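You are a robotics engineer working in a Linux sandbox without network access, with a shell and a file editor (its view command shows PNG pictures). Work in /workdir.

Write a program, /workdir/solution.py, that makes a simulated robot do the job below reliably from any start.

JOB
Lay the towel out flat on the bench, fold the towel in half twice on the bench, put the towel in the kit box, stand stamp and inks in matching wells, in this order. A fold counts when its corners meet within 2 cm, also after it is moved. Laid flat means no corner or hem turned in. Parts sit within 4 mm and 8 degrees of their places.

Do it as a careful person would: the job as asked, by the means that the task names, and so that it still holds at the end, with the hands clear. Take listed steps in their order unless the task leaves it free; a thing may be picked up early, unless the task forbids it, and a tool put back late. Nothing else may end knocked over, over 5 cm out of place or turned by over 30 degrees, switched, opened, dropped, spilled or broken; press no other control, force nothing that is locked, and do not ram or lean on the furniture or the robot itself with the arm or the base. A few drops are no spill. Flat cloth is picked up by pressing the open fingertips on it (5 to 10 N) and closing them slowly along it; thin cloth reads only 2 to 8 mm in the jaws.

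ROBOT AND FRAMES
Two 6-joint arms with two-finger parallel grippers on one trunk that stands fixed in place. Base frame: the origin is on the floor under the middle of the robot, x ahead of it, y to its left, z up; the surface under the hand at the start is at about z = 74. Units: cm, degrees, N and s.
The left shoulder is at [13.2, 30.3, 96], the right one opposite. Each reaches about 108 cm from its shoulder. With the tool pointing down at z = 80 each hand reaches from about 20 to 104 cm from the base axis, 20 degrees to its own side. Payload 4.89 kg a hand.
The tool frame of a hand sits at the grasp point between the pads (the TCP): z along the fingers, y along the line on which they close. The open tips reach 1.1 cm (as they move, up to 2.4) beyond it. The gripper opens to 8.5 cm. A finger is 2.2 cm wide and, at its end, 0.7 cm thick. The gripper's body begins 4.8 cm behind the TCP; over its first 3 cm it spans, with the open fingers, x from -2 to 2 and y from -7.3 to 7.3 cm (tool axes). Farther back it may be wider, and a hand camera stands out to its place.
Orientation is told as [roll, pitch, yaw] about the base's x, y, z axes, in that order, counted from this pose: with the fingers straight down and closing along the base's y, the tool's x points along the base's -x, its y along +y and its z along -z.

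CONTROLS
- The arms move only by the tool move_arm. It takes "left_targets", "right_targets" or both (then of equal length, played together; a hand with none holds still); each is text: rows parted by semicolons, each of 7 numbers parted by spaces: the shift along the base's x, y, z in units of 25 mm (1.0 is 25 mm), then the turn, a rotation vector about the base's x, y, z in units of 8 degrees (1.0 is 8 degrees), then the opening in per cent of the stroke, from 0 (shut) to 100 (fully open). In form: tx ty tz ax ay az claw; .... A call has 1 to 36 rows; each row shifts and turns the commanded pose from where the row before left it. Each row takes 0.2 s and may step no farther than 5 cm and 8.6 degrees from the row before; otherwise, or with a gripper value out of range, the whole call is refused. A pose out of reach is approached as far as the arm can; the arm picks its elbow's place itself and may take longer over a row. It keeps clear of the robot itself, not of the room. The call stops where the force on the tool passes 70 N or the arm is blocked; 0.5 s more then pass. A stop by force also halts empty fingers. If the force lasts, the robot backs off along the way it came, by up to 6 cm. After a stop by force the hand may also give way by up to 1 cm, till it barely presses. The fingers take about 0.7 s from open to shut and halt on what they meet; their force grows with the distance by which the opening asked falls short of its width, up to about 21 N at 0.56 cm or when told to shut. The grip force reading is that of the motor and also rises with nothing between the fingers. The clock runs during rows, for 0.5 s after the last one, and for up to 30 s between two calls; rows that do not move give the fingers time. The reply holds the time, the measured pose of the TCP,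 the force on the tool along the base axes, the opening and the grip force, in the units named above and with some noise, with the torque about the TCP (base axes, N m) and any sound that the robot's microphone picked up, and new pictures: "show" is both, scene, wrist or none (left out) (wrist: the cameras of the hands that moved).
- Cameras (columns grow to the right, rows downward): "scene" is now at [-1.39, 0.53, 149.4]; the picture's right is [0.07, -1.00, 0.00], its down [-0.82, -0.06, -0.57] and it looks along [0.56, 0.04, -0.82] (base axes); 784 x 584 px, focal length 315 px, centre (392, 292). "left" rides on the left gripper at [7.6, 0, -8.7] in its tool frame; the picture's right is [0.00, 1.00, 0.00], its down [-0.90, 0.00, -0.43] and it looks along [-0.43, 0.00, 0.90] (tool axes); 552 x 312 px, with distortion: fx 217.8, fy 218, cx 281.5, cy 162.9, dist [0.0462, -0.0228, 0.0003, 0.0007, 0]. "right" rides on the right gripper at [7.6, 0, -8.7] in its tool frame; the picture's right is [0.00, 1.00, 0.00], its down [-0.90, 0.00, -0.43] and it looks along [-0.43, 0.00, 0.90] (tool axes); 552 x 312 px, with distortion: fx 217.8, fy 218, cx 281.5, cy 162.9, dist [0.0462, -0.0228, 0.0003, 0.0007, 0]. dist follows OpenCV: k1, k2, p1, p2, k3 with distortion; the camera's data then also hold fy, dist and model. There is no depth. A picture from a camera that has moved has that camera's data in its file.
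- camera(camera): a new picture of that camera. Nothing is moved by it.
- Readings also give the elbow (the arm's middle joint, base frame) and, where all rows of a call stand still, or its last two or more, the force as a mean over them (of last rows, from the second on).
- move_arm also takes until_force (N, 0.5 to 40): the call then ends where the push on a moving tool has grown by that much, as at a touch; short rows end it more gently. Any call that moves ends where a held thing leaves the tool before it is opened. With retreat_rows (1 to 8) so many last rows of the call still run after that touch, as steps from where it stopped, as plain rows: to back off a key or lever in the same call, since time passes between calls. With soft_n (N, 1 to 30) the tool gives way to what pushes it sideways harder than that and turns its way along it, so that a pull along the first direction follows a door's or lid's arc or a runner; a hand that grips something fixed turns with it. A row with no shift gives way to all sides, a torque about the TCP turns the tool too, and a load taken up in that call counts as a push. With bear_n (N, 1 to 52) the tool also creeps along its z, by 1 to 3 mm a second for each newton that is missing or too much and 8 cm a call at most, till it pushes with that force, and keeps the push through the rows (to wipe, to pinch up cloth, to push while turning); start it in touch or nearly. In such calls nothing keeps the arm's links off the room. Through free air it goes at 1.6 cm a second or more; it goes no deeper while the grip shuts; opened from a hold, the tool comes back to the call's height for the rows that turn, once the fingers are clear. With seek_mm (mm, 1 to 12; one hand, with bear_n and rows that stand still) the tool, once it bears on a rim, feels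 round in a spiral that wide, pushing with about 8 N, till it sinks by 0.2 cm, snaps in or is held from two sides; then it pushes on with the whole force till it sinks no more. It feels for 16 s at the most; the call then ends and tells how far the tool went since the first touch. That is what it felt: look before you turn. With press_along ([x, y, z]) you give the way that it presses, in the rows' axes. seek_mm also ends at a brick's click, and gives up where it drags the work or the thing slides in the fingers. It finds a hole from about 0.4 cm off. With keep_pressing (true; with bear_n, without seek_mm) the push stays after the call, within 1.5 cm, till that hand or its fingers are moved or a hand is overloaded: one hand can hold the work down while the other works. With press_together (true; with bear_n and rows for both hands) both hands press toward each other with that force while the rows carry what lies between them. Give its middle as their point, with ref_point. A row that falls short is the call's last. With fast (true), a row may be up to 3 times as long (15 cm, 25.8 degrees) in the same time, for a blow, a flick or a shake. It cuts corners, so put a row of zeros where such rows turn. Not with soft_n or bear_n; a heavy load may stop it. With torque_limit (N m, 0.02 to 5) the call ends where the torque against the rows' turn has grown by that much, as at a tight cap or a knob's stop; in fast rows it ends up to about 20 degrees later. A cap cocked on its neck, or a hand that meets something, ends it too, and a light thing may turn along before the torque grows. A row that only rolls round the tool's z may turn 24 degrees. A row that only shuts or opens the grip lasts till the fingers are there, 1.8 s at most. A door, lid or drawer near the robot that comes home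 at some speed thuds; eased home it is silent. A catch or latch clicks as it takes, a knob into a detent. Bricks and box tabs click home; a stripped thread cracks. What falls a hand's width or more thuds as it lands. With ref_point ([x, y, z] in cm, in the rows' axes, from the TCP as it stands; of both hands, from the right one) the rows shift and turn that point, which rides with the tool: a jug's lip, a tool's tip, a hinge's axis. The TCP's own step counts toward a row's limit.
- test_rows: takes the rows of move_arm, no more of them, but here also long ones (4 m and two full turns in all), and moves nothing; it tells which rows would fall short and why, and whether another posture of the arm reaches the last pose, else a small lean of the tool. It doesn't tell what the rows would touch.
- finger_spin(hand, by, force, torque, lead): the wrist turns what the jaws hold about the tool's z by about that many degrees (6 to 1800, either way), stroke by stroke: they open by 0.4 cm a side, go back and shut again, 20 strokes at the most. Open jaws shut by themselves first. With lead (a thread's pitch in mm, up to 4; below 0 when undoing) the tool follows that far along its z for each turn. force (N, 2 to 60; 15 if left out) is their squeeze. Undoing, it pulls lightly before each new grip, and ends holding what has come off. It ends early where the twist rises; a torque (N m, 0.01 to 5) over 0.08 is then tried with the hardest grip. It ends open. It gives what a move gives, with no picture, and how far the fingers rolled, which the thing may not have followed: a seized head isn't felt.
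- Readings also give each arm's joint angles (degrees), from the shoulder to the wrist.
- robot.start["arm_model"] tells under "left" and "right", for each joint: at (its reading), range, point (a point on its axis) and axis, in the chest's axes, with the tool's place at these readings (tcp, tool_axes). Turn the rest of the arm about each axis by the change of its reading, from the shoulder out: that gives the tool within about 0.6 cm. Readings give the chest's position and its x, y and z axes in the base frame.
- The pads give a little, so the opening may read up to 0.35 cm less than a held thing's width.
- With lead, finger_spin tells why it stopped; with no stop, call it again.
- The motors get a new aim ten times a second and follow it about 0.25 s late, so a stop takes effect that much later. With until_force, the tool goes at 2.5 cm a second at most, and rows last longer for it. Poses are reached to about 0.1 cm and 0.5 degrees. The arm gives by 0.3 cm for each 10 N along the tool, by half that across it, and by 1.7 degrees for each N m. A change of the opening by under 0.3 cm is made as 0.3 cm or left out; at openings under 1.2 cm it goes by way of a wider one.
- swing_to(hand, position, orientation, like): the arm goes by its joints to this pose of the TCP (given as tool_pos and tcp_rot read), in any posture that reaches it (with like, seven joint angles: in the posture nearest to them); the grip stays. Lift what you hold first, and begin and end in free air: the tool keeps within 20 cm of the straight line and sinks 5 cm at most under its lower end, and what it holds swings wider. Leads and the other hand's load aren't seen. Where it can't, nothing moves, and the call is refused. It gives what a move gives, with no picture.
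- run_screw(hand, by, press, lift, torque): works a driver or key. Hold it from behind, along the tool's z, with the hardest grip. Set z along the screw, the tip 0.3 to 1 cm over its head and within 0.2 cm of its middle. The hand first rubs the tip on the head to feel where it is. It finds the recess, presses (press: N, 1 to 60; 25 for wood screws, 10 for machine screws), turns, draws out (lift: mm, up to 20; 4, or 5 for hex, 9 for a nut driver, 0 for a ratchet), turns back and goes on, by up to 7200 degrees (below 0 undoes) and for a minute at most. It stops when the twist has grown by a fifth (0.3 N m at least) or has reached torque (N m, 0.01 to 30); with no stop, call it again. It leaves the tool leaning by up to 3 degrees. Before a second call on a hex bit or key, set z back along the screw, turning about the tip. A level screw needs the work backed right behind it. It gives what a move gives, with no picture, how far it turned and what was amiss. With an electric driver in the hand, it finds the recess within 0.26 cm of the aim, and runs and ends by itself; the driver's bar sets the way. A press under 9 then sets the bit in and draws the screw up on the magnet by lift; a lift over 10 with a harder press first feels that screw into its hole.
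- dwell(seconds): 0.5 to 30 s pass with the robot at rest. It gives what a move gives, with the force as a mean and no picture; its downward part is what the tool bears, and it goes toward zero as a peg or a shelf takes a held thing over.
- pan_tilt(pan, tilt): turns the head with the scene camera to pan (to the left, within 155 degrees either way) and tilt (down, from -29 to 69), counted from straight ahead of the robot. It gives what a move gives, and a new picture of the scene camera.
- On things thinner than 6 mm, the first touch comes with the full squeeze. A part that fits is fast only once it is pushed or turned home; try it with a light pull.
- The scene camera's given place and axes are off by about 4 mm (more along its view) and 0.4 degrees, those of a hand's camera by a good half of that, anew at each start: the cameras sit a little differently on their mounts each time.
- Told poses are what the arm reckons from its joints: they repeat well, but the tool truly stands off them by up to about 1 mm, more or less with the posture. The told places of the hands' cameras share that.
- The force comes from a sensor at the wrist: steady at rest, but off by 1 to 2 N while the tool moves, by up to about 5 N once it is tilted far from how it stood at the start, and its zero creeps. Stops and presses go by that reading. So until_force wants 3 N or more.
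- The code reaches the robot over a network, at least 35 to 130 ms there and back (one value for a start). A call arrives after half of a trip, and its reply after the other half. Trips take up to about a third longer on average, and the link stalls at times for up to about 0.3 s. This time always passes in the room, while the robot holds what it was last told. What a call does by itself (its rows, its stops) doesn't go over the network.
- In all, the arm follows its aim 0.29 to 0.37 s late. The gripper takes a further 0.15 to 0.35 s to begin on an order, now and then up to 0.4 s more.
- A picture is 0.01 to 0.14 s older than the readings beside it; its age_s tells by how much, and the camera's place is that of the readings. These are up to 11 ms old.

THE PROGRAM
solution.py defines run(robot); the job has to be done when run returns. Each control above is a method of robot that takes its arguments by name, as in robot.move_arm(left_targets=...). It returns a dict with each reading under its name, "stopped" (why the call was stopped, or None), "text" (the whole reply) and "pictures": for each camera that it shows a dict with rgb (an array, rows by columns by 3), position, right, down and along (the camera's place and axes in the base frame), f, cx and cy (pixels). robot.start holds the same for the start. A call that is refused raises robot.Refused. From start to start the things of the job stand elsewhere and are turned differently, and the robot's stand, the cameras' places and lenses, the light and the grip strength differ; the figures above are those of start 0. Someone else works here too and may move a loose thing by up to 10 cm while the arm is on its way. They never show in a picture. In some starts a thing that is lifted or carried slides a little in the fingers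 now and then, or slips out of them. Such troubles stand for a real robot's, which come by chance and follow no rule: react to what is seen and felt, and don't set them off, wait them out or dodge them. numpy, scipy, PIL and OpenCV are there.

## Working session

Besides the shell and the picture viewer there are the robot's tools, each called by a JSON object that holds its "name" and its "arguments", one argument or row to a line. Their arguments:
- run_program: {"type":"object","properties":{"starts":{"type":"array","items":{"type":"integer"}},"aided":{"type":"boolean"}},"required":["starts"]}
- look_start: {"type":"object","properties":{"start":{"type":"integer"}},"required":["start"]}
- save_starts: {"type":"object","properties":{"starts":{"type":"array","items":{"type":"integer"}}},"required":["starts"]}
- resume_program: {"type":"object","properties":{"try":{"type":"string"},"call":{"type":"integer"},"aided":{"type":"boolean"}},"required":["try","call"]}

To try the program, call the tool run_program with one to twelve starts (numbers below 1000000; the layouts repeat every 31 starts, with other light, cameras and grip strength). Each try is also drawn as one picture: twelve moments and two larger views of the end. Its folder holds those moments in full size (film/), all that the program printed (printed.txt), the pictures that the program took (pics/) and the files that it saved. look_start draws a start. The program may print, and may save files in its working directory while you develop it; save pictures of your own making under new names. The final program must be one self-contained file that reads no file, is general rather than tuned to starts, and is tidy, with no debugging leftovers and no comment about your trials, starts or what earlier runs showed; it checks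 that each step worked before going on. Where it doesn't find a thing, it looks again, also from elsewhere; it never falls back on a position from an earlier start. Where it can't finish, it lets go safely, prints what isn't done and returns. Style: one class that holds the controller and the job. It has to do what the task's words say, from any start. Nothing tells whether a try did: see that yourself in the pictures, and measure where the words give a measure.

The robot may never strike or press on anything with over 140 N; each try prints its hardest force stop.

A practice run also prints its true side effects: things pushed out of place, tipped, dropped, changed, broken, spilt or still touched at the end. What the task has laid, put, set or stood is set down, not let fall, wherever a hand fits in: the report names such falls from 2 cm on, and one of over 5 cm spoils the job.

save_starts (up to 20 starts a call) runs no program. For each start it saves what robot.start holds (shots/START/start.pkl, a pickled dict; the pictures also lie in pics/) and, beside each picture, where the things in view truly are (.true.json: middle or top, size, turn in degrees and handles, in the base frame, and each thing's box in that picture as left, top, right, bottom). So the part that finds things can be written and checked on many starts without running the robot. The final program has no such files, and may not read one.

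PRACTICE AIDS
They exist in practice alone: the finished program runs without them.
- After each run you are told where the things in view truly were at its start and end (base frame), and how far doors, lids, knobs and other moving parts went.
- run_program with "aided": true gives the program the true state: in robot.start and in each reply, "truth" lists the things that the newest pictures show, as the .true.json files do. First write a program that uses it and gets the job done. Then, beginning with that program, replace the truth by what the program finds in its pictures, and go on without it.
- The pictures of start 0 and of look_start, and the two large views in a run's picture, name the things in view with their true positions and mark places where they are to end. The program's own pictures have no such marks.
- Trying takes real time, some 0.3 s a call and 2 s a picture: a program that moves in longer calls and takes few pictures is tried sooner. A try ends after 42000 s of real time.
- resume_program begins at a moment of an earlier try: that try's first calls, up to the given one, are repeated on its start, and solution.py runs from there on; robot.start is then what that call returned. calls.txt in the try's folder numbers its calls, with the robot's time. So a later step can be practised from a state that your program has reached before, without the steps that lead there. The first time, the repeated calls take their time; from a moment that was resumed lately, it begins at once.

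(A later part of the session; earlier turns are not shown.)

View /workdir/tmp/a.png

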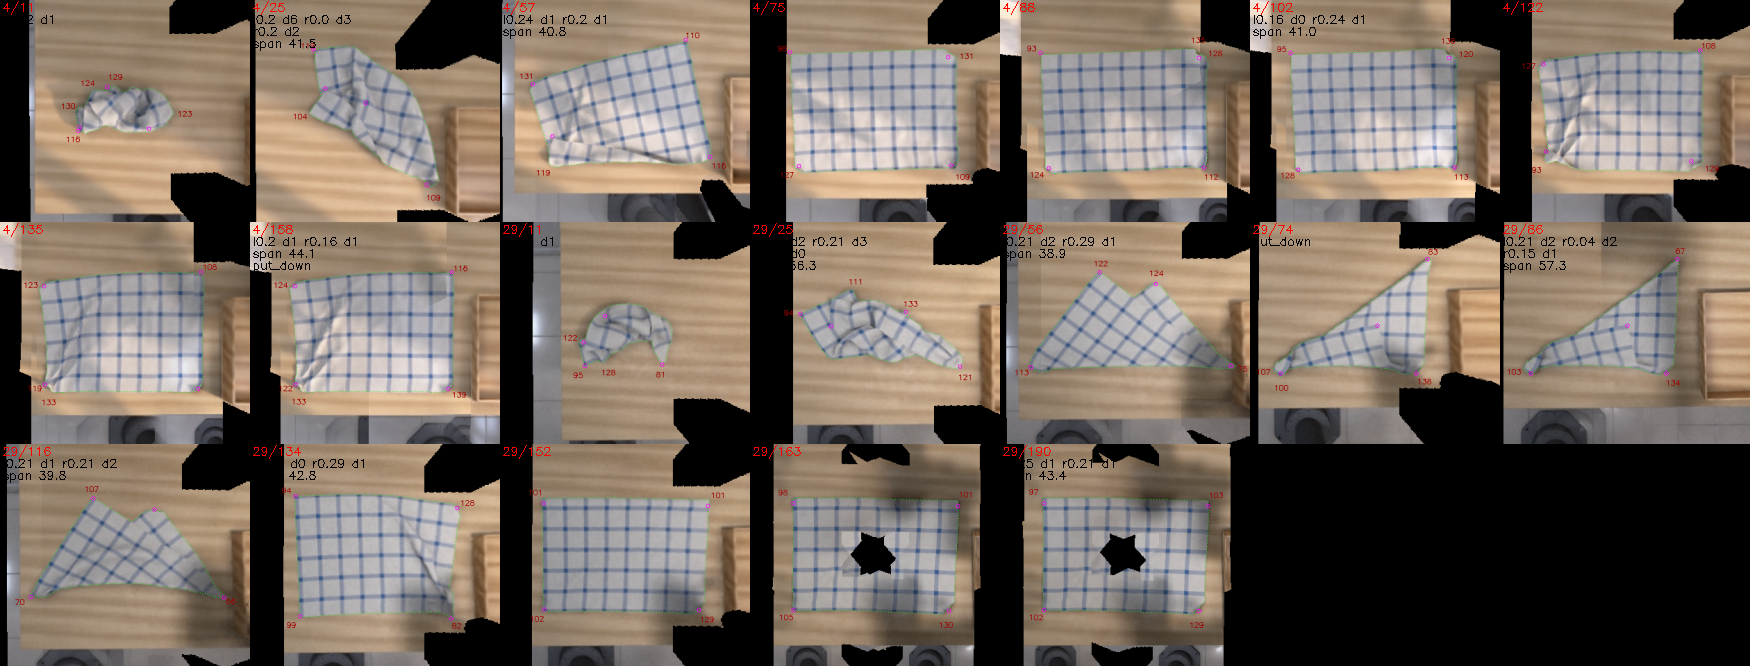

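```bash
cd /workdir && cat tmp/fake.py | head -70; cat src/30_survey.py | sed -n 1,200p
```

```text
# smoke test of the motion code with a kinematic stand-in for the robot
import sys; sys.path.insert(0,'dev')
from off import *
def shp(j,c,u,L,W):
    v=j.leftward(u); K=[c+a*L/2*u+b*W/2*v for a,b in((1,1),(-1,1),(-1,-1),(1,-1))]
    o=j.evened(np.vstack([np.linspace(K[i],K[(i+1)%4],200)[:-1] for i in range(4)])); g=j.grid_around(c,40,1,74)
    return SimpleNamespace(outline=o,centre=c,area=L*W,cut=np.zeros(len(o),bool),pictures=[],grid=g,weave=np.ones((80,80),complex))
def fake(s):
    j=job(s); j.T=0; j.low=99; j.W=0.19
    def call(control,**k):
        n=0; R={h:np.array([r.split() for r in k[h+'_targets'].split(';')],float) for h in HANDS if h+'_targets' in k}
        for h,r in R.items():
            assert len(r)<=36 and np.linalg.norm(r[:,:3],axis=1).max()<=2 and np.linalg.norm(r[:,3:6],axis=1).max()<=8.6/8,(len(r),r); n=len(r)
        for i in range(n):
            for h,r in R.items():
                j.state[h+'_tool_pos']=j.state[h+'_tool_pos']+2.5*r[i,:3]*(0.7 if 'until_force' in k else 1)
                j.state[h+'_tcp_rot']=(Rotation.from_rotvec(8*r[i,3:6],degrees=True)*Rotation.from_euler('xyz',j.state[h+'_tcp_rot'],degrees=True)).as_euler('xyz',degrees=True)
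                j.state[h+'_grip_width']=max(r[i,6]*.085,j.W if 'bear_n' in k and r[0,6]>0 or j.width(h)==j.W else 0)
            rb=j.room_between({h:j.pose(h) for h in HANDS})
            if rb<min(j.low,2): import traceback; print([f.name for f in traceback.extract_stack()][-7:-2],round(rb,1),j.pose("left"),j.pose("right"))
            j.low=min(j.low,rb)
        j.T+=n*.2+.5; j.state['stopped']=None; return {'stopped':None}
    j.call=call; j.picture=lambda c:None; j.find_box=lambda:None
    j.silhouette=lambda *a:j.shape
    j.towel_near=j.site.centre; j.park(*HANDS)
    return j
if __name__=='__main__':
  for s in map(int,sys.argv[1:]):
    j=fake(s); j.shape=shp(j,j.on_site(0,0),j.site.left,47.3,34.4); r=j.release_corners; o=[]
    def rel(hem): o.append([hem.way,*[int(j.pose(h)[4:6]@j.site.ahead*-hem.way) for h in HANDS],round((j.pose('left')[:2]-j.site.centre)@j.site.ahead,1).item()]); r(hem)
    j.release_corners=rel
    j.spread(j.best_pair(j.shape)); j.slide(shp(j,j.on_site(2,2),j.site.left,47.3,34.4))
    fl=list(j.flaws_of(j.shape))
    for f in fl: f.size=2.
    j.scoop(fl,1); sh=j.lay_flat(); st=j.same_tip
    def same(shape,tip,within=4.):
        if within>4:
            h='left' if tip.aside@j.site.left>0 else 'right'; p=j.pose(h); R=j.turn_of(p); v=R.inv().apply([*tip.point,74]-p[:3])-CAMERA_MOUNT
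            al=v@[.43,0,-.9]; o.append((int(218*v[1]/al),int(218*(v@[.9,0,.43])/al)))
        return st(shape,tip,within if within==4 else 20)
    j.same_tip=same
    for side in(-1,1):
        j.shape=sh; j.W=.19; j.laid=[j.on_site(17*side,23),j.on_site(17*side,-23)]; hems=j.fold_lengthwise(sh); j.shape=shp(j,j.towel_near,j.site.left,47.3,17.2)
        j.W=.4; h=j.fold_crosswise(hems,2); j.shape=shp(j,j.towel_near,j.site.left,23.6,17.2)
        try: j.box_towel(h,2)
        except RuntimeError as e: o.append(str(e)[10:20])
    print(s,j.site.centre,j.site.angle,round(j.T),round(j.low,1),o,j.well_placed(shp(j,j.on_site(0,1.6),j.site.left,47.3,34.4)))
    # ------------------------------------------------------------------ the bench

    def survey(self):
        self.bench = self.map_room()
        self.towel_near = self.bench.towel
        self.find_kit(self.bench.kit)
        self.mark_obstacles()
        self.site = self.choose_site()

    def map_room(self):
        """Map the bench with all cameras, from more places until it shows the towel and the kit."""
        pictures = {camera: [self.picture(camera)] for camera in (*HANDS, "scene")}
        for ahead, spread, pan in ((60.0, 0.0, 25.0), (66.0, 12.0, -25.0), (52.0, -8.0, 50.0)):
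            places = {hand: (ahead, self.robot.start[hand + "_tool_pos"][1] + 6) for hand in HANDS}
            places["left"] += np.array([0, spread])
            self.travel({hand: self.at(places[hand], BENCH_Z + 42, -70 * SIDE[hand])
                         for hand in HANDS}, opening=STROKE)
            reply = self.call("pan_tilt", pan=pan, tilt=48.0)
            pictures["scene"].append(self.prepared("scene", reply["pictures"]["scene"]))
            for hand in HANDS:
                pictures[hand].append(self.picture(hand))
                self.calibrate(hand, pictures[hand])
            bench = self.map_bench(sum(pictures.values(), []))
            if bench.towel is not None and bench.kit is not None:
                return bench
        raise RuntimeError("the towel or the kit is nowhere to be seen")

    def map_bench(self, pictures):
        """Join pictures into a top view: the bench top, the towel, the kit and other things."""
        grid = self.grid(ROOM, 0.5, BENCH_Z)
        seen, cold, vivid, inked = (np.zeros(grid.points.shape[:2]) for _ in range(4))
        for picture in pictures:
            rgb, valid = self.sample(picture, grid.points)
            rgb = cv2.GaussianBlur(rgb, (0, 0), 0.7)
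            warmth = self.warmth(rgb)
            seen += valid
            cold += valid & (warmth < WOOD_WARMTH - 0.18)
            vivid += valid & (warmth > WOOD_WARMTH + 0.35)
            inked += valid & (np.maximum(self.ink_strength(rgb, "red"),
                                         self.ink_strength(rgb, "green")) > 0)
        wooden = self.largest(self.tidied((seen > 0) & (cold <= 0.25 * seen), 7))
        edges = self.edges_of(grid, wooden)
        inside = np.min([grid.points[..., 0] - ROOM[0] - 5,
                         *(edge - grid.points[..., :2] @ way for way, edge in edges)], axis=0)
        heap = self.largest(self.tidied((inside > 1.5) & (cold > 0.6 * seen), 2))
        kit = (inked > 0) & (inside > 1.5)
        return SimpleNamespace(
            grid=grid, inside=inside, back=edges[0][0], depth=edges[0][1],
            clutter=self.tidied((vivid > 0.5 * seen) & (inside > 1.5), 2),
            towel=grid.points[heap][:, :2].mean(axis=0) if heap.sum() > 250 else None,
            kit=np.median(grid.points[kit][:, :2], axis=0) if kit.sum() > 40 else None)

    def edges_of(self, grid, wooden):
        """Outward way and distance of each edge of the wooden top, the far one first."""
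        if not wooden.any():
            raise RuntimeError("the bench is nowhere to be seen")
        points = grid.points[..., :2]
        rim = points[wooden & ~ndimage.binary_erosion(wooden)]
        rim = rim[(rim[:, 0] < ROOM[1] - 2) & (rim[:, 1] > ROOM[2] + 2)]

        def crowding(angle):
            counts = [np.bincount((rim @ self.toward(angle + turn) + 300).astype(int))
                      for turn in (0, 90)]
            return sum((count ** 2).sum() for count in counts)

        angle, edges = max(np.arange(-45, 45, 0.5), key=crowding), []
        for turn in (0, 90, 180, 270):
            way = self.toward(angle + turn)
            counts, bins = np.histogram(points[wooden] @ way, np.arange(-200.25, 200, 0.5))
            counts = ndimage.uniform_filter1d(counts.astype(float), 3)
            edge = bins[1:][counts > 0.3 * np.percentile(counts[counts > 1], 75)].max()
            edges.append((way, edge + 1.2 * min(way[0], 0)))
        return edges

    def round_things(self, picture, grid, ink, radius, hollow):
        """Middles of an ink's rings (hollow) or caps that a picture shows on a level plane."""
        rgb, valid = self.sample(picture, grid.points)
        strength = cv2.GaussianBlur(self.ink_strength(rgb, ink), (0, 0), 0.08 / grid.cell)
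        mask = ((strength > 0) & valid).astype(np.float32)
        reach = int((radius + 0.7) / grid.cell)
        distance = grid.cell * np.hypot(*np.mgrid[-reach:reach + 1, -reach:reach + 1])
        filled = (distance < radius - 0.1) & (distance > (radius - 0.55) * hollow - 0.01)
        around = (distance > radius + 0.25) & (distance < radius + 0.7)
        core = distance < 1.3
        kernel = filled / filled.sum() - 0.6 * around / around.sum() - hollow * core / core.sum()
        match = cv2.filter2D(mask, -1, kernel.astype(np.float32), borderType=cv2.BORDER_CONSTANT)
        match = cv2.GaussianBlur(match, (0, 0), 0.1 / grid.cell)
        best = np.unravel_index(match.argmax(), match.shape)
        return grid.points[best][:2] if match[best] > (0.45 if hollow else 0.62) else None

    def box_in(self, picture, near):
        """The kit box, placed by its rings or the pots in them; None unless three show."""
        low, high = (self.grid_around(near, 28, 0.1, z) for z in (WELL_Z, TRAY_Z + POT_HEIGHT - 0.4))
        rings = {rank: self.round_things(picture, high, ink, CAP_RADIUS, False) if ink in self.done
                 else self.round_things(picture, low, ink, RING_RADIUS, True)
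                 for rank, ink in enumerate(INKS)}
        rings = {rank: ring for rank, ring in rings.items() if ring is not None}
        if len(rings) < 3:
            return None
        slope, first = np.polyfit(list(rings), list(rings.values()), 1)
        if (abs(np.linalg.norm(slope) - WELL_PITCH) > 0.3
                or any(self.gap(first + rank * slope, ring) > 0.4 for rank, ring in rings.items())):
            return None
        along = -self.unit(slope)
        across = self.leftward(along)
        middle = first + 1.5 * slope
        wells = {ink: middle + (1.5 - rank) * WELL_PITCH * along for rank, ink in enumerate(INKS)}
        wells["stamp"] = wells["red"] + STAMP_PITCH * along
        centre = wells["yellow"] + 0.2 * along + 10.9 * across
        return SimpleNamespace(along=along, across=across, wells=wells, centre=centre,
                               bay=centre + 3.3 * across)

    def views_over(self, near):
        """Pictures of the bench round a point, by the right hand from one place after another."""
        for aside, distance, yaw in (((0, 0), 40, 90), ((0, -10), 50, 90), ((-6, 4), 46, 45),
                                     ((6, 10), 54, 90)):
            self.travel({"right": self.viewpoint("right", near + aside, distance, [yaw])})
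            yield self.picture("right")

    def find_kit(self, near):
        """Place the box and the pots; the stamp is first looked for amid the pots."""
        for picture in self.views_over(near):
            self.box = self.box or self.box_in(picture, near)
            grid = self.grid_around(near, 32, 0.1, TRAY_Z + POT_HEIGHT)
            for ink in INKS:
                cap = self.round_things(picture, grid, ink, CAP_RADIUS, False)
                if cap is not None:
                    self.parts.setdefault(ink, cap)
            if self.box and len(self.parts) == len(INKS):
                self.parts["stamp"] = np.median(list(self.parts.values()), axis=0)
                return
        raise RuntimeError("the kit box or a pot was not found")

    def find_box(self):
        near = self.box.wells["yellow"]
        for picture in self.views_over(near):
            box = self.box_in(picture, near)
            if box:
                self.box = box
                return
        raise RuntimeError("the kit box was not found")

    def depth_in_box(self, points):
        axes = np.column_stack([self.box.along, self.box.across])
        return BOX_HALF - np.abs((points[..., :2] - self.box.centre) @ axes).max(axis=-1)

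    def depth_in_bay(self, points):
        axes = np.column_stack([self.box.along, self.box.across])
        return (BAY_HALVES - np.abs((points[..., :2] - self.box.bay) @ axes)).min(axis=-1)

    def mark_obstacles(self):
        """Add to the map how far each cell is from the box, the tray and other things."""
        points = self.bench.grid.points[..., :2]
        taken = self.bench.clutter | (self.depth_in_box(points) > 0)
        pots = np.array(list(self.parts.values()))
        axes = np.linalg.svd(pots - pots.mean(axis=0))[2].T
        taken |= ((points @ axes > (pots @ axes).min(axis=0) - [2.8, 3.5])
                  & (points @ axes < (pots @ axes).max(axis=0) + [2.8, 3.5])).all(axis=2)
        self.bench.clear = self.bench.grid.cell * (ndimage.distance_transform_edt(~taken)
                                                   - ndimage.distance_transform_edt(taken))

    def clearance(self, points):
        return self.read(self.bench.grid, self.bench.clear, points)

    def on_bench(self, points):
        return self.read(self.bench.grid, self.bench.inside, points)

    def elbow_room(self, points):
        """How far a fingertip on the bench is from other things, or from slipping off its edge."""
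        return np.minimum(self.clearance(points), self.on_bench(points) + 1.2)

    def choose_site(self):
        """The free part of the bench where both hands get at the spread towel best."""
        centres = self.bench.grid.points[::2, ::2, :2].reshape(-1, 2)
        centres = centres[np.minimum(self.clearance(centres), self.on_bench(centres)) > 16]
        if not len(centres):
            raise RuntimeError("there is no room to spread the towel")
        best = None
        for angle in range(-45, 46, 5):
            ahead, left = self.toward(angle), self.toward(angle + 90)
            outline = centres[:, None] + RIM * [TOWEL_LONG, TOWEL_SHORT] @ [left, ahead]
            margins = [self.clearance(outline).min(axis=1) - 1.5,
                       self.on_bench(outline).min(axis=1) - 3.5,
                       self.bench.depth - (outline @ self.bench.back).max(axis=1) - 7.0]
            for hand in HANDS:
                side = centres + SIDE[hand] * (TOWEL_LONG / 2 - 1) * left
                near, far = (side + way * (TOWEL_SHORT / 2 - 1) * ahead for way in (-1, 1))
                x, y = (near - self.arms[hand].base[:2]).T
                margins += [self.clearance(near) - 4.0, 31 + 29 * SIDE[hand] * np.arctan2(y, x)]
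                margins += [0.6 * (103.0 - np.linalg.norm(corner - self.arms[hand].base[:2], axis=1))
                            for corner in (near, far)]
            score = -np.exp(-0.6 * np.array(margins)).sum(axis=0) - 1e-4 * abs(angle)
            if best is None or score.max() > best.score:
                best = SimpleNamespace(score=score.max(), centre=centres[score.argmax()],
                                       ahead=ahead, left=left, angle=float(angle))
        return best

    def on_site(self, ahead, left):
        return self.site.centre + ahead * self.site.ahead + left * self.site.left
```

```bash
cd /workdir && cat > dev/x2.py <<'E'

def fold_hem(j,shape,inset,bite):
    corners=j.corners_of(shape); options={}
    for hand,c in corners[NEAR].items():
        point=c.point-inset*c.aside; point=shape.outline[np.linalg.norm(shape.outline-point,axis=1).argmin()]
        options[hand]=[SimpleNamespace(hand=hand,pose=p,out=c.ahead,bite=bite,cost=np.hypot(*p[4:6])/10+abs(j.posture(hand,p).twist)/90+SIDE[hand]*p[3]/180)
            for p in j.stances(hand,point-(bite-.8)/2*c.ahead,c.ahead,1.0,bite+.8)]
    grips=j.cheapest(options,bite+.8)
    if grips is None: raise RuntimeError('no hem grips')
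    j.pinch(grips,LAYER)
    if min(map(j.width,HANDS))<FIRM: raise RuntimeError('hem missed')
    st={h:j.pose(h) for h in HANDS}; goals=corners[FAR]; A=j.unit(goals['left'].ahead+goals['right'].ahead)
    j.carry({h:[j.shifted(st[h],a*A,BENCH_Z+z) for a,z in((-2,7),(-5,13),(3.5,12.5))] for h in HANDS},step=2.0)
    for h in HANDS: j.picture(h)
    K=np.array(j.truth['towel']['own_corners'])[:,:2] if j.truth else np.array([g.point-11.6*A for g in goals.values()])
    B={h:K[np.linalg.norm(K-g.point+6*A,axis=1).argmin()] for h,g in goals.items()}
    left=j.unit(B['left']-B['right']); A=-j.leftward(left); span=j.gap(*st.values()); paths={}; edges=[]
    for h in HANDS:
        hem=(B['left']+B['right'])/2+SIDE[h]*span/2*left+.3*A
        last=j.laying_pose(h,hem-(bite-.4)*A,BENCH_Z+1.4,st[h][3],A)
        paths[h]=[j.at(last[:2]-5.3*A,BENCH_Z+10,last[3],last[4:6]*.7),j.at(last[:2]-1.8*A,BENCH_Z+5.5,last[3],last[4:6]),last]
        edges.append(SimpleNamespace(point=hem,out=A))
    j.carry(paths,step=1.5,ease=3); log('>> last',*[j.pose(h) for h in HANDS])
    j.release(dict.fromkeys(HANDS,A),draw=5.5)
    j.towel_near=(B['left']+B['right'])/2-8.6*A
    return edges
def drags(j,shape,ds):
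    c=j.corners_of(shape)[NEAR]; P={h:c[h].point-8*c[h].aside-10*c[h].ahead for h in HANDS}; A=-c['left'].ahead
    stands=j.cheapest({h:list(j.pressings(h,[P[h],P[h]-9*A])) for h in HANDS},0.0)
    j.hover(stands,1.2)
    for d in ds:
        j.play({h:j.pose(h)+np.outer([0,1,1],[*(d*A),0,0,0,0]) for h in HANDS},[5,int(abs(d)*2)+2,1],bear_n=3,press_along=[0,0,-1]); gaps(j,'drag%g'%d); j.tw()
    j.lift(HANDS,7)
@guarded
def run(j):
    j.survey(); log('>> @site',j.site.centre,j.site.angle)
    for k in range(6):
        j.phase=''; shape=j.lay_flat(); inset=(6.45,8.6,10.75)[(k+int(j.site.centre[0]))%3]; log('>> FLAT',j.n,round(j.state['time']),'inset',inset)
        try:
            j.phase='f1'; edges=fold_hem(j,shape,inset,4.8)
            shape=j.find_towel(); j.lay_out(edges,2); shape=j.find_towel()
            drags(j,shape,(-4.3,4.3,-9)); shape=j.find_towel()
            j.phase=''; j.laid=[]; g=j.plan_pair(j.corners_of(shape)[FAR],NEAR)
            if g: j.spread(g)
        except RuntimeError as e:
            log('>> ERR',j.n,str(e)[:100]); j.phase=''; j.put_down()
class Late(Exception): pass
_ft=Dev.find_towel
def _limited(self,*a):
    if self.state['time']>(600 if self.phase else 480): raise Late()
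    return _ft(self,*a)
Dev.find_towel=_limited
Dev.limit=650
def _so(self,shape,tolerance):
    if not self.well_placed(shape) and self.slide(shape): shape=self.find_towel()
    fl=[f for f in self.flaws_of(shape) if f.size>1.7]
    if fl: self.scoop(fl,1,2); shape=self.find_towel()
    return shape,self.lies_open(shape) and all(f.size<2.3 for f in self.flaws_of(shape))
Dev.smooth_out=_so
E
cat > tmp/f2.py <<'E'
import sys; sys.path.insert(0,'tmp')
from fake import *
src=open('dev/x2.py').read().split('@guarded')[0]; log=print; gaps=lambda *a:0; exec(src)
for s in (0,1,3,4,7,9,12,16,17,22,26,29):
    j=fake(s); j.truth={}; j.tw=lambda:0
    try: fold_hem(j,shp(j,j.on_site(0,0),j.site.left,47.3,34.4),8.6,4.8); drags(j,shp(j,j.towel_near,j.site.left,47.3,17.2),(-4.3,4.3,-9)); print(s,j.site.centre,j.site.angle,j.low)
    except Exception as e: print(s,repr(e))
E
python3 tmp/f2.py
```

```text
>> last [ 83.5  20.   75.4 -90.  -24.2  -3.1] [ 83.5 -10.   75.4  90.  -19.5   6.4]
0 [82.  5.] 0.0 18.999401256452153
>> last [ 67.5  35.   75.4 -90.  -35.   -0. ] [ 67.5   5.   75.4  90.  -35.    0. ]
1 [66. 20.] 0.0 18.999348201867548
>> last [ 67.5  44.   75.4 -90.  -35.    0. ] [ 67.5  14.   75.4  90.  -27.8   6.6]
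3 [66. 29.] 0.0 18.313958839920755
>> last [ 71.5  49.   75.4 -90.  -35.    0. ] [ 71.5  19.   75.4  90.  -18.6  15.2]
4 [70. 34.] 0.0 17.599797272706503
>> last [ 67.5  40.   75.4 -90.  -35.   -0. ] [ 67.5  10.   75.4  90.  -31.    3.4]
7 [66. 25.] 0.0 18.9998715221453
>> last [ 76.5  35.   75.4 -90.  -35.   -0. ] [ 76.5   5.   75.4  90.  -21.8   8.8]
9 [75. 20.] 0.0 19.000809928331748
>> last [ 77.5  39.   75.4 -90.  -35.   -0. ] [ 77.5   9.   75.4  90.  -17.6  12.4]
12 [76. 24.] 0.0 19.00058650128298
>> last [ 88.5  22.   75.4 -90.  -15.2  -4.8] [88.5 -8.  75.4 90.  -9.4 10.6]
16 [87.  7.] 0.0 19.002706059284158
>> last [ 86.8  42.8  75.4 -95.  -22.2   3.2] [84.2 12.9 75.4 85.  -5.2 23.9]
17 [84. 28.] -5.0 18.53206746286532
>> last [ 86.5  63.8  75.4  60.  -22.3  19.7] [72.  38.7 75.4 60.  12.2 30.5]
22 [78. 52.] -30.0 10.731689525501224
>> last [  82.3   40.1   75.4 -105.   -31.1    9. ] [ 74.6  11.1  75.4  75.  -23.7  16.9]
26 [77. 26.] -15.0 16.479021993382755
>> last [ 71.5  10.   75.4 -90.  -35.   -0. ] [ 71.5 -20.   75.4  90.  -35.    0. ]
29 [70. -5.] 0.0 19.000176646762924
```

```bash
cd /workdir && sed -i "s/print('EXC',traceback.format_exc()\[-120:\])/print('EXC',traceback.format_exc().split(chr(10))[-2][-90:])/" dev/harness.py && dev/build.sh dev/harness.py dev/gaps.py dev/x2.py
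```

```text
(no output)
```

{"name": "run_program", "arguments": {
  "starts": [0,1,3,4,7,9,12,16,17,22,26,29],
  "aided": true
}}

```text
start 0: the program ran to its end; ended at 208 s after 89 calls; force stops 0; side effects: none; picture: runs/041_start0/film.png
truly, at the start (base frame, cm): towel middle [58.6, 82.1, 76.2], its own corners [[53.9, 94.4, 74.1], [63.9, 83.2, 74.1], [48.6, 74.0, 74.4], [61.6, 92.4, 74.1]], 18% lying open; bench top [67.3, 15.5, 74.0], turned -90.0 degrees; kit box top [43.8, 23.8, 74.5], turned -90.0 degrees; dot stamp middle [47.8, -0.6, 77.6], turned -175.0 degrees; red ink pot middle [54.4, -0.1, 76.9], turned -85.0 degrees; yellow ink pot middle [41.2, -1.1, 76.9], turned -85.0 degrees; green ink pot middle [34.6, -1.6, 76.9], turned -85.0 degrees; blue ink pot middle [60.9, 0.5, 76.9], turned -85.0 degrees; ink tray middle [47.8, -0.6, 74.5], turned -85.0 degrees; kit box middle [43.8, 20.5, 75.8], turned -90.0 degrees
truly, at the end (base frame, cm): towel middle [84.1, -0.2, 74.4], its own corners [[91.8, 23.4, 74.1], [90.2, -24.2, 74.6], [97.2, -19.8, 74.1], [81.3, 15.5, 74.3]], 48% lying open; bench top [67.3, 15.5, 74.0], turned -90.0 degrees; kit box top [43.8, 23.8, 74.5], turned -90.0 degrees; dot stamp middle [47.8, -0.6, 77.6], turned -175.0 degrees; red ink pot middle [54.4, -0.1, 76.9], turned -85.0 degrees; yellow ink pot middle [41.2, -1.1, 76.9], turned -85.0 degrees; green ink pot middle [34.6, -1.6, 76.9], turned -85.0 degrees; blue ink pot middle [60.9, 0.5, 76.9], turned -85.0 degrees
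EXC AttributeError: 'NoneType' object has no attribute 'items'

start 1: the program ran to its end; ended at 481 s after 209 calls; force stops 0; side effects: none; picture: runs/041_start1/film.png
truly, at the start (base frame, cm): towel middle [75.6, 25.4, 76.8], its own corners [[71.7, 38.5, 74.1], [82.8, 27.7, 74.1], [62.9, 14.8, 74.1], [74.1, 34.4, 78.4]], 15% lying open; bench top [82.3, -29.5, 74.0], turned -90.0 degrees; kit box top [58.8, -21.2, 74.5], turned -90.0 degrees; dot stamp middle [59.9, -47.3, 77.6], turned -177.0 degrees; red ink pot middle [66.5, -47.0, 76.9], turned -87.0 degrees; yellow ink pot middle [53.4, -47.7, 76.9], turned -87.0 degrees; green ink pot middle [46.8, -48.0, 76.9], turned -87.0 degrees; blue ink pot middle [73.1, -46.6, 76.9], turned -87.0 degrees; ink tray middle [59.9, -47.3, 74.5], turned -87.0 degrees; kit box middle [58.8, -24.5, 75.8], turned -90.0 degrees
truly, at the end (base frame, cm): towel middle [59.9, 19.5, 74.3], its own corners [[53.8, 41.7, 74.3], [52.7, -3.3, 74.4], [50.5, -4.1, 74.1], [51.3, 43.1, 74.1]], 53% lying open; kit box top [58.8, -21.2, 74.5], turned -90.0 degrees; dot stamp middle [59.9, -47.3, 77.6], turned -177.0 degrees; red ink pot middle [66.5, -47.0, 76.9], turned -87.0 degrees; yellow ink pot middle [53.4, -47.7, 76.9], turned -87.0 degrees; green ink pot middle [46.8, -48.0, 76.9], turned -87.0 degrees; blue ink pot middle [73.1, -46.6, 76.9], turned -87.0 degrees; kit box middle [58.8, -24.5, 75.8], turned -90.0 degrees
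EXC <run_path>.Late

start 3: the program ran to its end; ended at 509 s after 198 calls; force stops 0; side effects: none; picture: runs/041_start3/film.png
truly, at the start (base frame, cm): towel middle [79.0, 38.4, 76.7], its own corners [[74.9, 51.4, 74.1], [85.2, 40.2, 74.1], [67.4, 31.9, 74.1], [78.8, 51.9, 77.3]], 17% lying open; bench top [82.3, -19.5, 74.0], turned -90.0 degrees; kit box top [58.8, -11.2, 74.5], turned -90.0 degrees; dot stamp middle [59.2, -36.7, 77.8], turned 178.0 degrees; red ink pot middle [67.3, -35.8, 76.9], turned -55.0 degrees; yellow ink pot middle [53.2, -38.3, 76.9], turned -82.0 degrees; green ink pot middle [46.7, -39.2, 76.9], turned -82.0 degrees; blue ink pot middle [72.8, -35.6, 76.9], turned -82.0 degrees; ink tray middle [59.8, -37.4, 74.5], turned -82.0 degrees; kit box middle [58.8, -14.5, 75.8], turned -90.0 degrees
truly, at the end (base frame, cm): towel middle [57.8, 22.1, 74.7], its own corners [[50.8, 51.2, 75.6], [49.9, 5.7, 75.4], [74.9, -0.2, 74.4], [65.3, 23.3, 76.7]], 39% lying open; bench top [82.3, -19.5, 74.0], turned -90.0 degrees; kit box top [58.8, -11.4, 74.5], turned -90.0 degrees; dot stamp middle [59.2, -36.7, 77.8], turned 178.0 degrees; red ink pot middle [67.3, -35.8, 76.9], turned -55.0 degrees; yellow ink pot middle [53.2, -38.3, 76.9], turned -82.0 degrees; green ink pot middle [46.7, -39.2, 76.9], turned -82.0 degrees; blue ink pot middle [72.8, -35.6, 76.9], turned -82.0 degrees; kit box middle [58.8, -14.7, 75.8], turned -90.0 degrees
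EXC <run_path>.Late

start 4: the program ran to its end; ended at 517 s after 188 calls; force stops 0; side effects: none; picture: runs/041_start4/film.png
truly, at the start (base frame, cm): towel middle [75.1, 41.6, 76.3], its own corners [[68.3, 52.7, 74.1], [80.9, 44.3, 74.1], [68.9, 32.4, 74.1], [69.4, 52.3, 74.3]], 17% lying open; bench top [87.3, -14.5, 74.0], turned -90.0 degrees; kit box top [63.8, -6.2, 74.5], turned -90.0 degrees; dot stamp middle [68.7, -31.5, 77.6], turned -172.0 degrees; red ink pot middle [75.2, -30.6, 76.9], turned -82.0 degrees; yellow ink pot middle [62.2, -32.4, 76.9], turned -82.0 degrees; green ink pot middle [55.6, -33.3, 76.9], turned -82.0 degrees; blue ink pot middle [81.8, -29.7, 76.9], turned -82.0 degrees; ink tray middle [68.7, -31.5, 74.5], turned -82.0 degrees; kit box middle [63.8, -9.5, 75.8], turned -90.0 degrees
truly, at the end (base frame, cm): towel middle [67.6, 34.7, 74.3], its own corners [[60.8, 63.8, 74.9], [85.2, 23.9, 75.0], [57.0, 6.2, 75.4], [79.5, 43.7, 74.1]], 57% lying open; bench top [87.3, -14.5, 74.0], turned -90.0 degrees; kit box top [63.8, -6.2, 74.5], turned -90.0 degrees; dot stamp middle [68.7, -31.5, 77.6], turned -172.0 degrees; red ink pot middle [75.2, -30.6, 76.9], turned -82.0 degrees; yellow ink pot middle [62.2, -32.4, 76.9], turned -82.0 degrees; green ink pot middle [55.6, -33.3, 76.9], turned -82.0 degrees; blue ink pot middle [81.8, -29.7, 76.9], turned -82.0 degrees; kit box middle [63.8, -9.5, 75.8], turned -90.0 degrees; ink tray middle [68.7, -31.5, 74.5], turned -82.0 degrees
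EXC <run_path>.Late

start 7: the program ran to its end; ended at 482 s after 185 calls; force stops 0; side effects: none; picture: runs/041_start7/film.png
truly, at the start (base frame, cm): towel middle [60.6, 33.3, 76.6], its own corners [[58.7, 46.6, 74.1], [66.7, 32.7, 74.1], [50.8, 26.0, 74.1], [65.0, 42.7, 76.1]], 16% lying open; bench top [77.3, -24.5, 74.0], turned -90.0 degrees; kit box top [53.8, -16.2, 74.5], turned -90.0 degrees; dot stamp middle [56.8, -43.5, 77.6], turned -176.0 degrees; red ink pot middle [63.4, -43.1, 76.9], turned -86.0 degrees; yellow ink pot middle [50.3, -44.0, 76.9], turned -86.0 degrees; green ink pot middle [43.7, -44.4, 76.9], turned -86.0 degrees; blue ink pot middle [70.0, -42.6, 76.9], turned -86.0 degrees; ink tray middle [56.8, -43.5, 74.5], turned -86.0 degrees; kit box middle [53.8, -19.5, 75.8], turned -90.0 degrees; yellow t-shirt middle [72.0, -82.5, 76.2], its own corners (two of the hem, then the upper outer ends) [[67.0, -84.8, 74.3], [72.4, -81.9, 74.2], [75.3, -88.7, 74.1], [67.6, -71.0, 74.1]], the middle of its top edge [76.6, -79.0, 74.2], 22% lying open
truly, at the end (base frame, cm): towel middle [70.1, 21.0, 74.2], its own corners [[83.0, 0.5, 74.1], [83.3, 41.9, 74.1], [55.1, 46.3, 74.1], [52.2, 1.2, 75.5]], 97% lying open; bench top [77.3, -24.5, 74.0], turned -90.0 degrees; kit box top [53.8, -16.2, 74.5], turned -90.0 degrees; dot stamp middle [56.8, -43.5, 77.6], turned -176.0 degrees; red ink pot middle [63.4, -43.1, 76.9], turned -86.0 degrees; yellow ink pot middle [50.3, -44.0, 76.9], turned -86.0 degrees; green ink pot middle [43.7, -44.4, 76.9], turned -86.0 degrees; blue ink pot middle [70.0, -42.6, 76.9], turned -86.0 degrees; kit box middle [53.8, -19.5, 75.8], turned -90.0 degrees
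EXC <run_path>.Late

start 9: the program ran to its end; ended at 531 s after 218 calls; force stops 0; side effects: none; picture: runs/041_start9/film.png
truly, at the start (base frame, cm): towel middle [85.5, 32.2, 76.3], its own corners [[83.5, 45.6, 74.1], [91.1, 31.8, 74.1], [71.7, 26.9, 74.1], [89.0, 45.1, 74.7]], 20% lying open; bench top [92.3, -29.5, 74.0], turned -90.0 degrees; kit box top [68.8, -21.2, 74.5], turned -90.0 degrees; dot stamp middle [72.2, -46.4, 77.6], turned -174.0 degrees; red ink pot middle [78.7, -45.6, 76.9], turned -84.0 degrees; yellow ink pot middle [65.6, -47.1, 76.9], turned -84.0 degrees; green ink pot middle [59.1, -47.8, 76.9], turned -84.0 degrees; blue ink pot middle [85.3, -44.9, 76.9], turned -84.0 degrees; kit box middle [68.8, -24.5, 75.8], turned -90.0 degrees; ink tray middle [72.2, -46.4, 74.5], turned -84.0 degrees
truly, at the end (base frame, cm): towel middle [69.6, 15.9, 74.4], its own corners [[92.7, -2.7, 75.5], [67.8, 12.7, 75.4], [56.7, 40.9, 74.5], [59.5, -0.8, 75.0]], 50% lying open; bench top [92.3, -29.5, 74.0], turned -90.0 degrees; kit box top [68.7, -21.4, 74.5], turned -90.0 degrees; dot stamp middle [72.2, -46.4, 77.6], turned -174.0 degrees; red ink pot middle [78.7, -45.6, 76.9], turned -84.0 degrees; yellow ink pot middle [65.6, -47.1, 76.9], turned -84.0 degrees; green ink pot middle [59.1, -47.8, 76.9], turned -84.0 degrees; blue ink pot middle [85.3, -44.9, 76.9], turned -84.0 degrees; kit box middle [68.8, -24.7, 75.8], turned -90.0 degrees
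EXC <run_path>.Late

start 12: the program ran to its end; ended at 489 s after 212 calls; force stops 0; side effects: none; picture: runs/041_start12/film.png
truly, at the start (base frame, cm): towel middle [57.1, 67.9, 76.3], its own corners [[51.2, 80.2, 74.1], [62.8, 69.7, 74.1], [49.2, 58.2, 74.5], [58.3, 79.4, 75.4]], 19% lying open; bench top [62.3, 10.5, 74.0], turned -90.0 degrees; kit box top [38.8, 18.8, 74.5], turned -90.0 degrees; dot stamp middle [40.7, -8.0, 77.6], turned -177.0 degrees; red ink pot middle [47.3, -7.6, 76.9], turned -87.0 degrees; yellow ink pot middle [34.1, -8.3, 76.9], turned -87.0 degrees; green ink pot middle [27.5, -8.6, 76.9], turned -87.0 degrees; blue ink pot middle [53.9, -7.3, 76.9], turned -87.0 degrees; kit box middle [38.8, 15.5, 75.8], turned -90.0 degrees; ink tray middle [40.7, -8.0, 74.5], turned -87.0 degrees
truly, at the end (base frame, cm): towel middle [77.2, 24.6, 74.1], its own corners [[59.4, 47.3, 74.1], [61.5, 2.8, 75.1], [94.8, 0.9, 74.1], [93.0, 48.0, 74.1]], 98% lying open; bench top [62.3, 10.5, 74.0], turned -90.0 degrees; kit box top [38.8, 18.8, 74.5], turned -90.0 degrees; dot stamp middle [40.7, -8.0, 77.6], turned -177.0 degrees; red ink pot middle [47.3, -7.6, 76.9], turned -87.0 degrees; yellow ink pot middle [34.1, -8.3, 76.9], turned -87.0 degrees; green ink pot middle [27.5, -8.6, 76.9], turned -87.0 degrees; blue ink pot middle [53.9, -7.3, 76.9], turned -87.0 degrees; ink tray middle [40.7, -8.0, 74.5], turned -87.0 degrees; kit box middle [38.8, 15.5, 75.8], turned -90.0 degrees
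EXC <run_path>.Late

start 16: the program ran to its end; ended at 217 s after 102 calls; force stops 0; side effects: none; picture: runs/041_start16/film.png
truly, at the start (base frame, cm): towel middle [68.4, 85.1, 77.0], its own corners [[62.0, 96.3, 74.1], [74.4, 87.3, 74.1], [59.4, 74.8, 74.1], [69.8, 95.5, 79.1]], 14% lying open; bench top [72.3, 20.5, 74.0], turned -90.0 degrees; kit box top [48.8, 28.8, 74.5], turned -90.0 degrees; dot stamp middle [53.6, 0.7, 77.6], turned 176.0 degrees; red ink pot middle [60.2, 0.2, 76.9], turned -94.0 degrees; yellow ink pot middle [47.0, 1.2, 76.9], turned -94.0 degrees; green ink pot middle [40.4, 1.6, 76.9], turned -94.0 degrees; blue ink pot middle [66.8, -0.2, 76.9], turned -94.0 degrees; ink tray middle [53.6, 0.7, 74.5], turned -94.0 degrees; kit box middle [48.8, 25.5, 75.8], turned -90.0 degrees
truly, at the end (base frame, cm): towel middle [92.4, 3.9, 74.3], its own corners [[104.9, 24.6, 74.6], [99.5, -19.1, 74.3], [99.7, -19.6, 74.1], [98.3, 26.9, 74.2]], 50% lying open; bench top [72.3, 20.5, 74.0], turned -90.0 degrees; kit box top [48.8, 28.8, 74.5], turned -90.0 degrees; dot stamp middle [53.6, 0.7, 77.6], turned 176.0 degrees; red ink pot middle [60.2, 0.2, 76.9], turned -94.0 degrees; yellow ink pot middle [47.0, 1.2, 76.9], turned -94.0 degrees; green ink pot middle [40.4, 1.6, 76.9], turned -94.0 degrees; blue ink pot middle [66.8, -0.2, 76.9], turned -94.0 degrees
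EXC AttributeError: 'NoneType' object has no attribute 'items'

start 17: the program ran to its end; ended at 543 s after 218 calls; force stops 0; side effects: none; picture: runs/041_start17/film.png
truly, at the start (base frame, cm): towel middle [94.3, 36.6, 76.5], its own corners [[89.0, 48.9, 74.2], [100.1, 38.1, 74.1], [84.3, 32.8, 74.1], [95.1, 47.9, 77.5]], 19% lying open; bench top [102.3, -19.5, 74.0], turned -90.0 degrees; kit box top [78.8, -11.2, 74.5], turned -90.0 degrees; dot stamp middle [82.3, -36.9, 77.6], turned 173.0 degrees; red ink pot middle [88.9, -37.7, 76.9], turned -97.0 degrees; yellow ink pot middle [75.8, -36.0, 76.9], turned -97.0 degrees; green ink pot middle [69.3, -35.2, 76.9], turned -97.0 degrees; blue ink pot middle [95.2, -37.4, 76.9], turned -163.0 degrees; ink tray middle [82.3, -36.9, 74.5], turned -97.0 degrees; kit box middle [78.8, -14.5, 75.8], turned -90.0 degrees
truly, at the end (base frame, cm): towel middle [76.8, 26.8, 74.7], its own corners [[65.0, 9.9, 76.2], [93.4, 38.0, 74.1], [75.8, 50.7, 76.5], [68.3, 6.7, 76.4]], 50% lying open; bench top [102.3, -19.5, 74.0], turned -90.0 degrees; kit box top [78.6, -11.5, 74.5], turned -89.0 degrees; blue ink pot middle [95.2, -37.4, 76.9], turned -163.0 degrees; kit box middle [78.7, -14.8, 75.8], turned -89.0 degrees
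EXC <run_path>.Late

start 22: the program ran to its end; ended at 509 s after 216 calls; force stops 0; side effects: none; picture: runs/041_start22/film.png
truly, at the start (base frame, cm): towel middle [74.1, 66.5, 76.9], its own corners [[65.5, 76.5, 74.1], [79.3, 69.9, 74.2], [66.8, 53.8, 74.1], [70.6, 76.8, 79.0]], 16% lying open; bench top [77.3, 10.5, 74.0], turned -90.0 degrees; kit box top [53.8, 18.8, 74.5], turned -90.0 degrees; dot stamp middle [54.7, -8.7, 77.6], turned 175.0 degrees; red ink pot middle [61.3, -9.2, 76.9], turned -95.0 degrees; yellow ink pot middle [48.2, -8.1, 76.9], turned -95.0 degrees; green ink pot middle [41.6, -7.6, 76.9], turned -95.0 degrees; blue ink pot middle [66.9, -8.7, 76.9], turned -12.0 degrees; ink tray middle [54.7, -8.7, 74.5], turned -95.0 degrees; kit box middle [53.8, 15.5, 75.8], turned -90.0 degrees
truly, at the end (base frame, cm): towel middle [91.7, 0.0, 74.1], its own corners [[108.5, 23.4, 74.2], [107.2, -23.3, 74.1], [73.5, -22.1, 74.1], [75.7, 22.0, 74.7]], 97% lying open; bench top [77.3, 10.5, 74.0], turned -90.0 degrees; kit box top [53.8, 18.8, 74.5], turned -90.0 degrees; dot stamp middle [54.7, -8.7, 77.6], turned 175.0 degrees; red ink pot middle [61.3, -9.2, 76.9], turned -95.0 degrees; yellow ink pot middle [48.2, -8.1, 76.9], turned -95.0 degrees; green ink pot middle [41.6, -7.6, 76.9], turned -95.0 degrees; blue ink pot middle [66.9, -8.7, 76.9], turned -12.0 degrees; kit box middle [53.8, 15.5, 75.8], turned -90.0 degrees; yellow t-shirt middle [72.0, -47.5, 76.2], its own corners (two of the hem, then the upper outer ends) [[66.9, -49.8, 74.3], [72.4, -46.9, 74.2], [75.2, -53.7, 74.1], [67.6, -36.0, 74.1]], the middle of its top edge [76.5, -44.0, 74.2], 22% lying open; ink tray middle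 [54.7, -8.7, 74.5], turned -95.0 degrees
EXC <run_path>.Late

start 26: the program ran to its end; ended at 608 s after 214 calls; force stops 0; side effects: none; picture: runs/041_start26/film.png
truly, at the start (base frame, cm): towel middle [58.1, 37.4, 76.6], its own corners [[52.1, 49.3, 74.1], [64.3, 38.7, 74.1], [48.5, 27.5, 74.1], [56.6, 47.9, 75.9]], 17% lying open; bench top [72.3, -19.5, 74.0], turned -90.0 degrees; kit box top [48.8, -11.2, 74.5], turned -90.0 degrees; dot stamp middle [50.6, -39.1, 77.6], turned 180.0 degrees; red ink pot middle [57.2, -39.1, 76.9], turned -90.0 degrees; yellow ink pot middle [43.7, -40.0, 76.9], turned 153.0 degrees; green ink pot middle [37.4, -39.0, 76.9], turned -90.0 degrees; blue ink pot middle [63.8, -39.1, 76.9], turned -90.0 degrees; ink tray middle [50.6, -39.1, 74.5], turned -90.0 degrees; kit box middle [48.8, -14.5, 75.8], turned -90.0 degrees; yellow t-shirt middle [67.0, -77.5, 76.2], its own corners (two of the hem, then the upper outer ends) [[61.9, -79.8, 74.3], [67.4, -76.9, 74.2], [70.2, -83.7, 74.1], [62.6, -66.0, 74.1]], the middle of its top edge [71.5, -74.0, 74.2], 22% lying open
truly, at the end (base frame, cm): towel middle [77.1, 26.9, 74.3], its own corners [[61.2, 4.2, 76.4], [94.4, 30.3, 74.1], [77.2, 55.9, 75.6], [91.8, 13.4, 74.1]], 58% lying open; kit box top [48.8, -11.2, 74.5], turned -90.0 degrees; dot stamp middle [50.6, -39.1, 77.6], turned 180.0 degrees; red ink pot middle [57.2, -39.1, 76.9], turned -90.0 degrees; yellow ink pot middle [43.7, -40.0, 76.9], turned 153.0 degrees; green ink pot middle [37.4, -39.0, 76.9], turned -90.0 degrees; blue ink pot middle [63.8, -39.1, 76.9], turned -90.0 degrees; kit box middle [48.8, -14.5, 75.8], turned -90.0 degrees; ink tray middle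 [50.6, -39.1, 74.5], turned -90.0 degrees
EXC <run_path>.Late

start 29: the program ran to its end; ended at 590 s after 249 calls; force stops 0; side effects: none; picture: runs/041_start29/film.png
truly, at the start (base frame, cm): towel middle [75.5, 8.5, 76.5], its own corners [[66.1, 18.9, 74.1], [80.6, 13.0, 74.1], [66.6, -3.4, 74.1], [73.0, 19.3, 76.6]], 18% lying open; bench top [87.3, -54.5, 74.0], turned -90.0 degrees; kit box top [63.8, -46.2, 74.5], turned -90.0 degrees; dot stamp middle [68.6, -71.1, 77.6], turned -175.0 degrees; red ink pot middle [76.4, -71.1, 76.9], turned -84.0 degrees; yellow ink pot middle [62.0, -71.6, 76.9], turned -85.0 degrees; green ink pot middle [55.4, -72.2, 76.9], turned -85.0 degrees; blue ink pot middle [81.7, -70.1, 76.9], turned -85.0 degrees; kit box middle [63.8, -49.5, 75.8], turned -90.0 degrees; ink tray middle [68.6, -71.1, 74.5], turned -85.0 degrees
truly, at the end (base frame, cm): towel middle [65.6, -9.5, 74.5], its own corners [[54.2, 16.1, 74.1], [54.4, -30.4, 75.2], [54.9, -28.1, 75.9], [86.4, 5.3, 74.1]], 65% lying open; kit box top [63.6, -47.0, 74.5], turned -89.0 degrees; kit box middle [63.7, -50.3, 75.8], turned -89.0 degrees
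EXC <run_path>.Late
```

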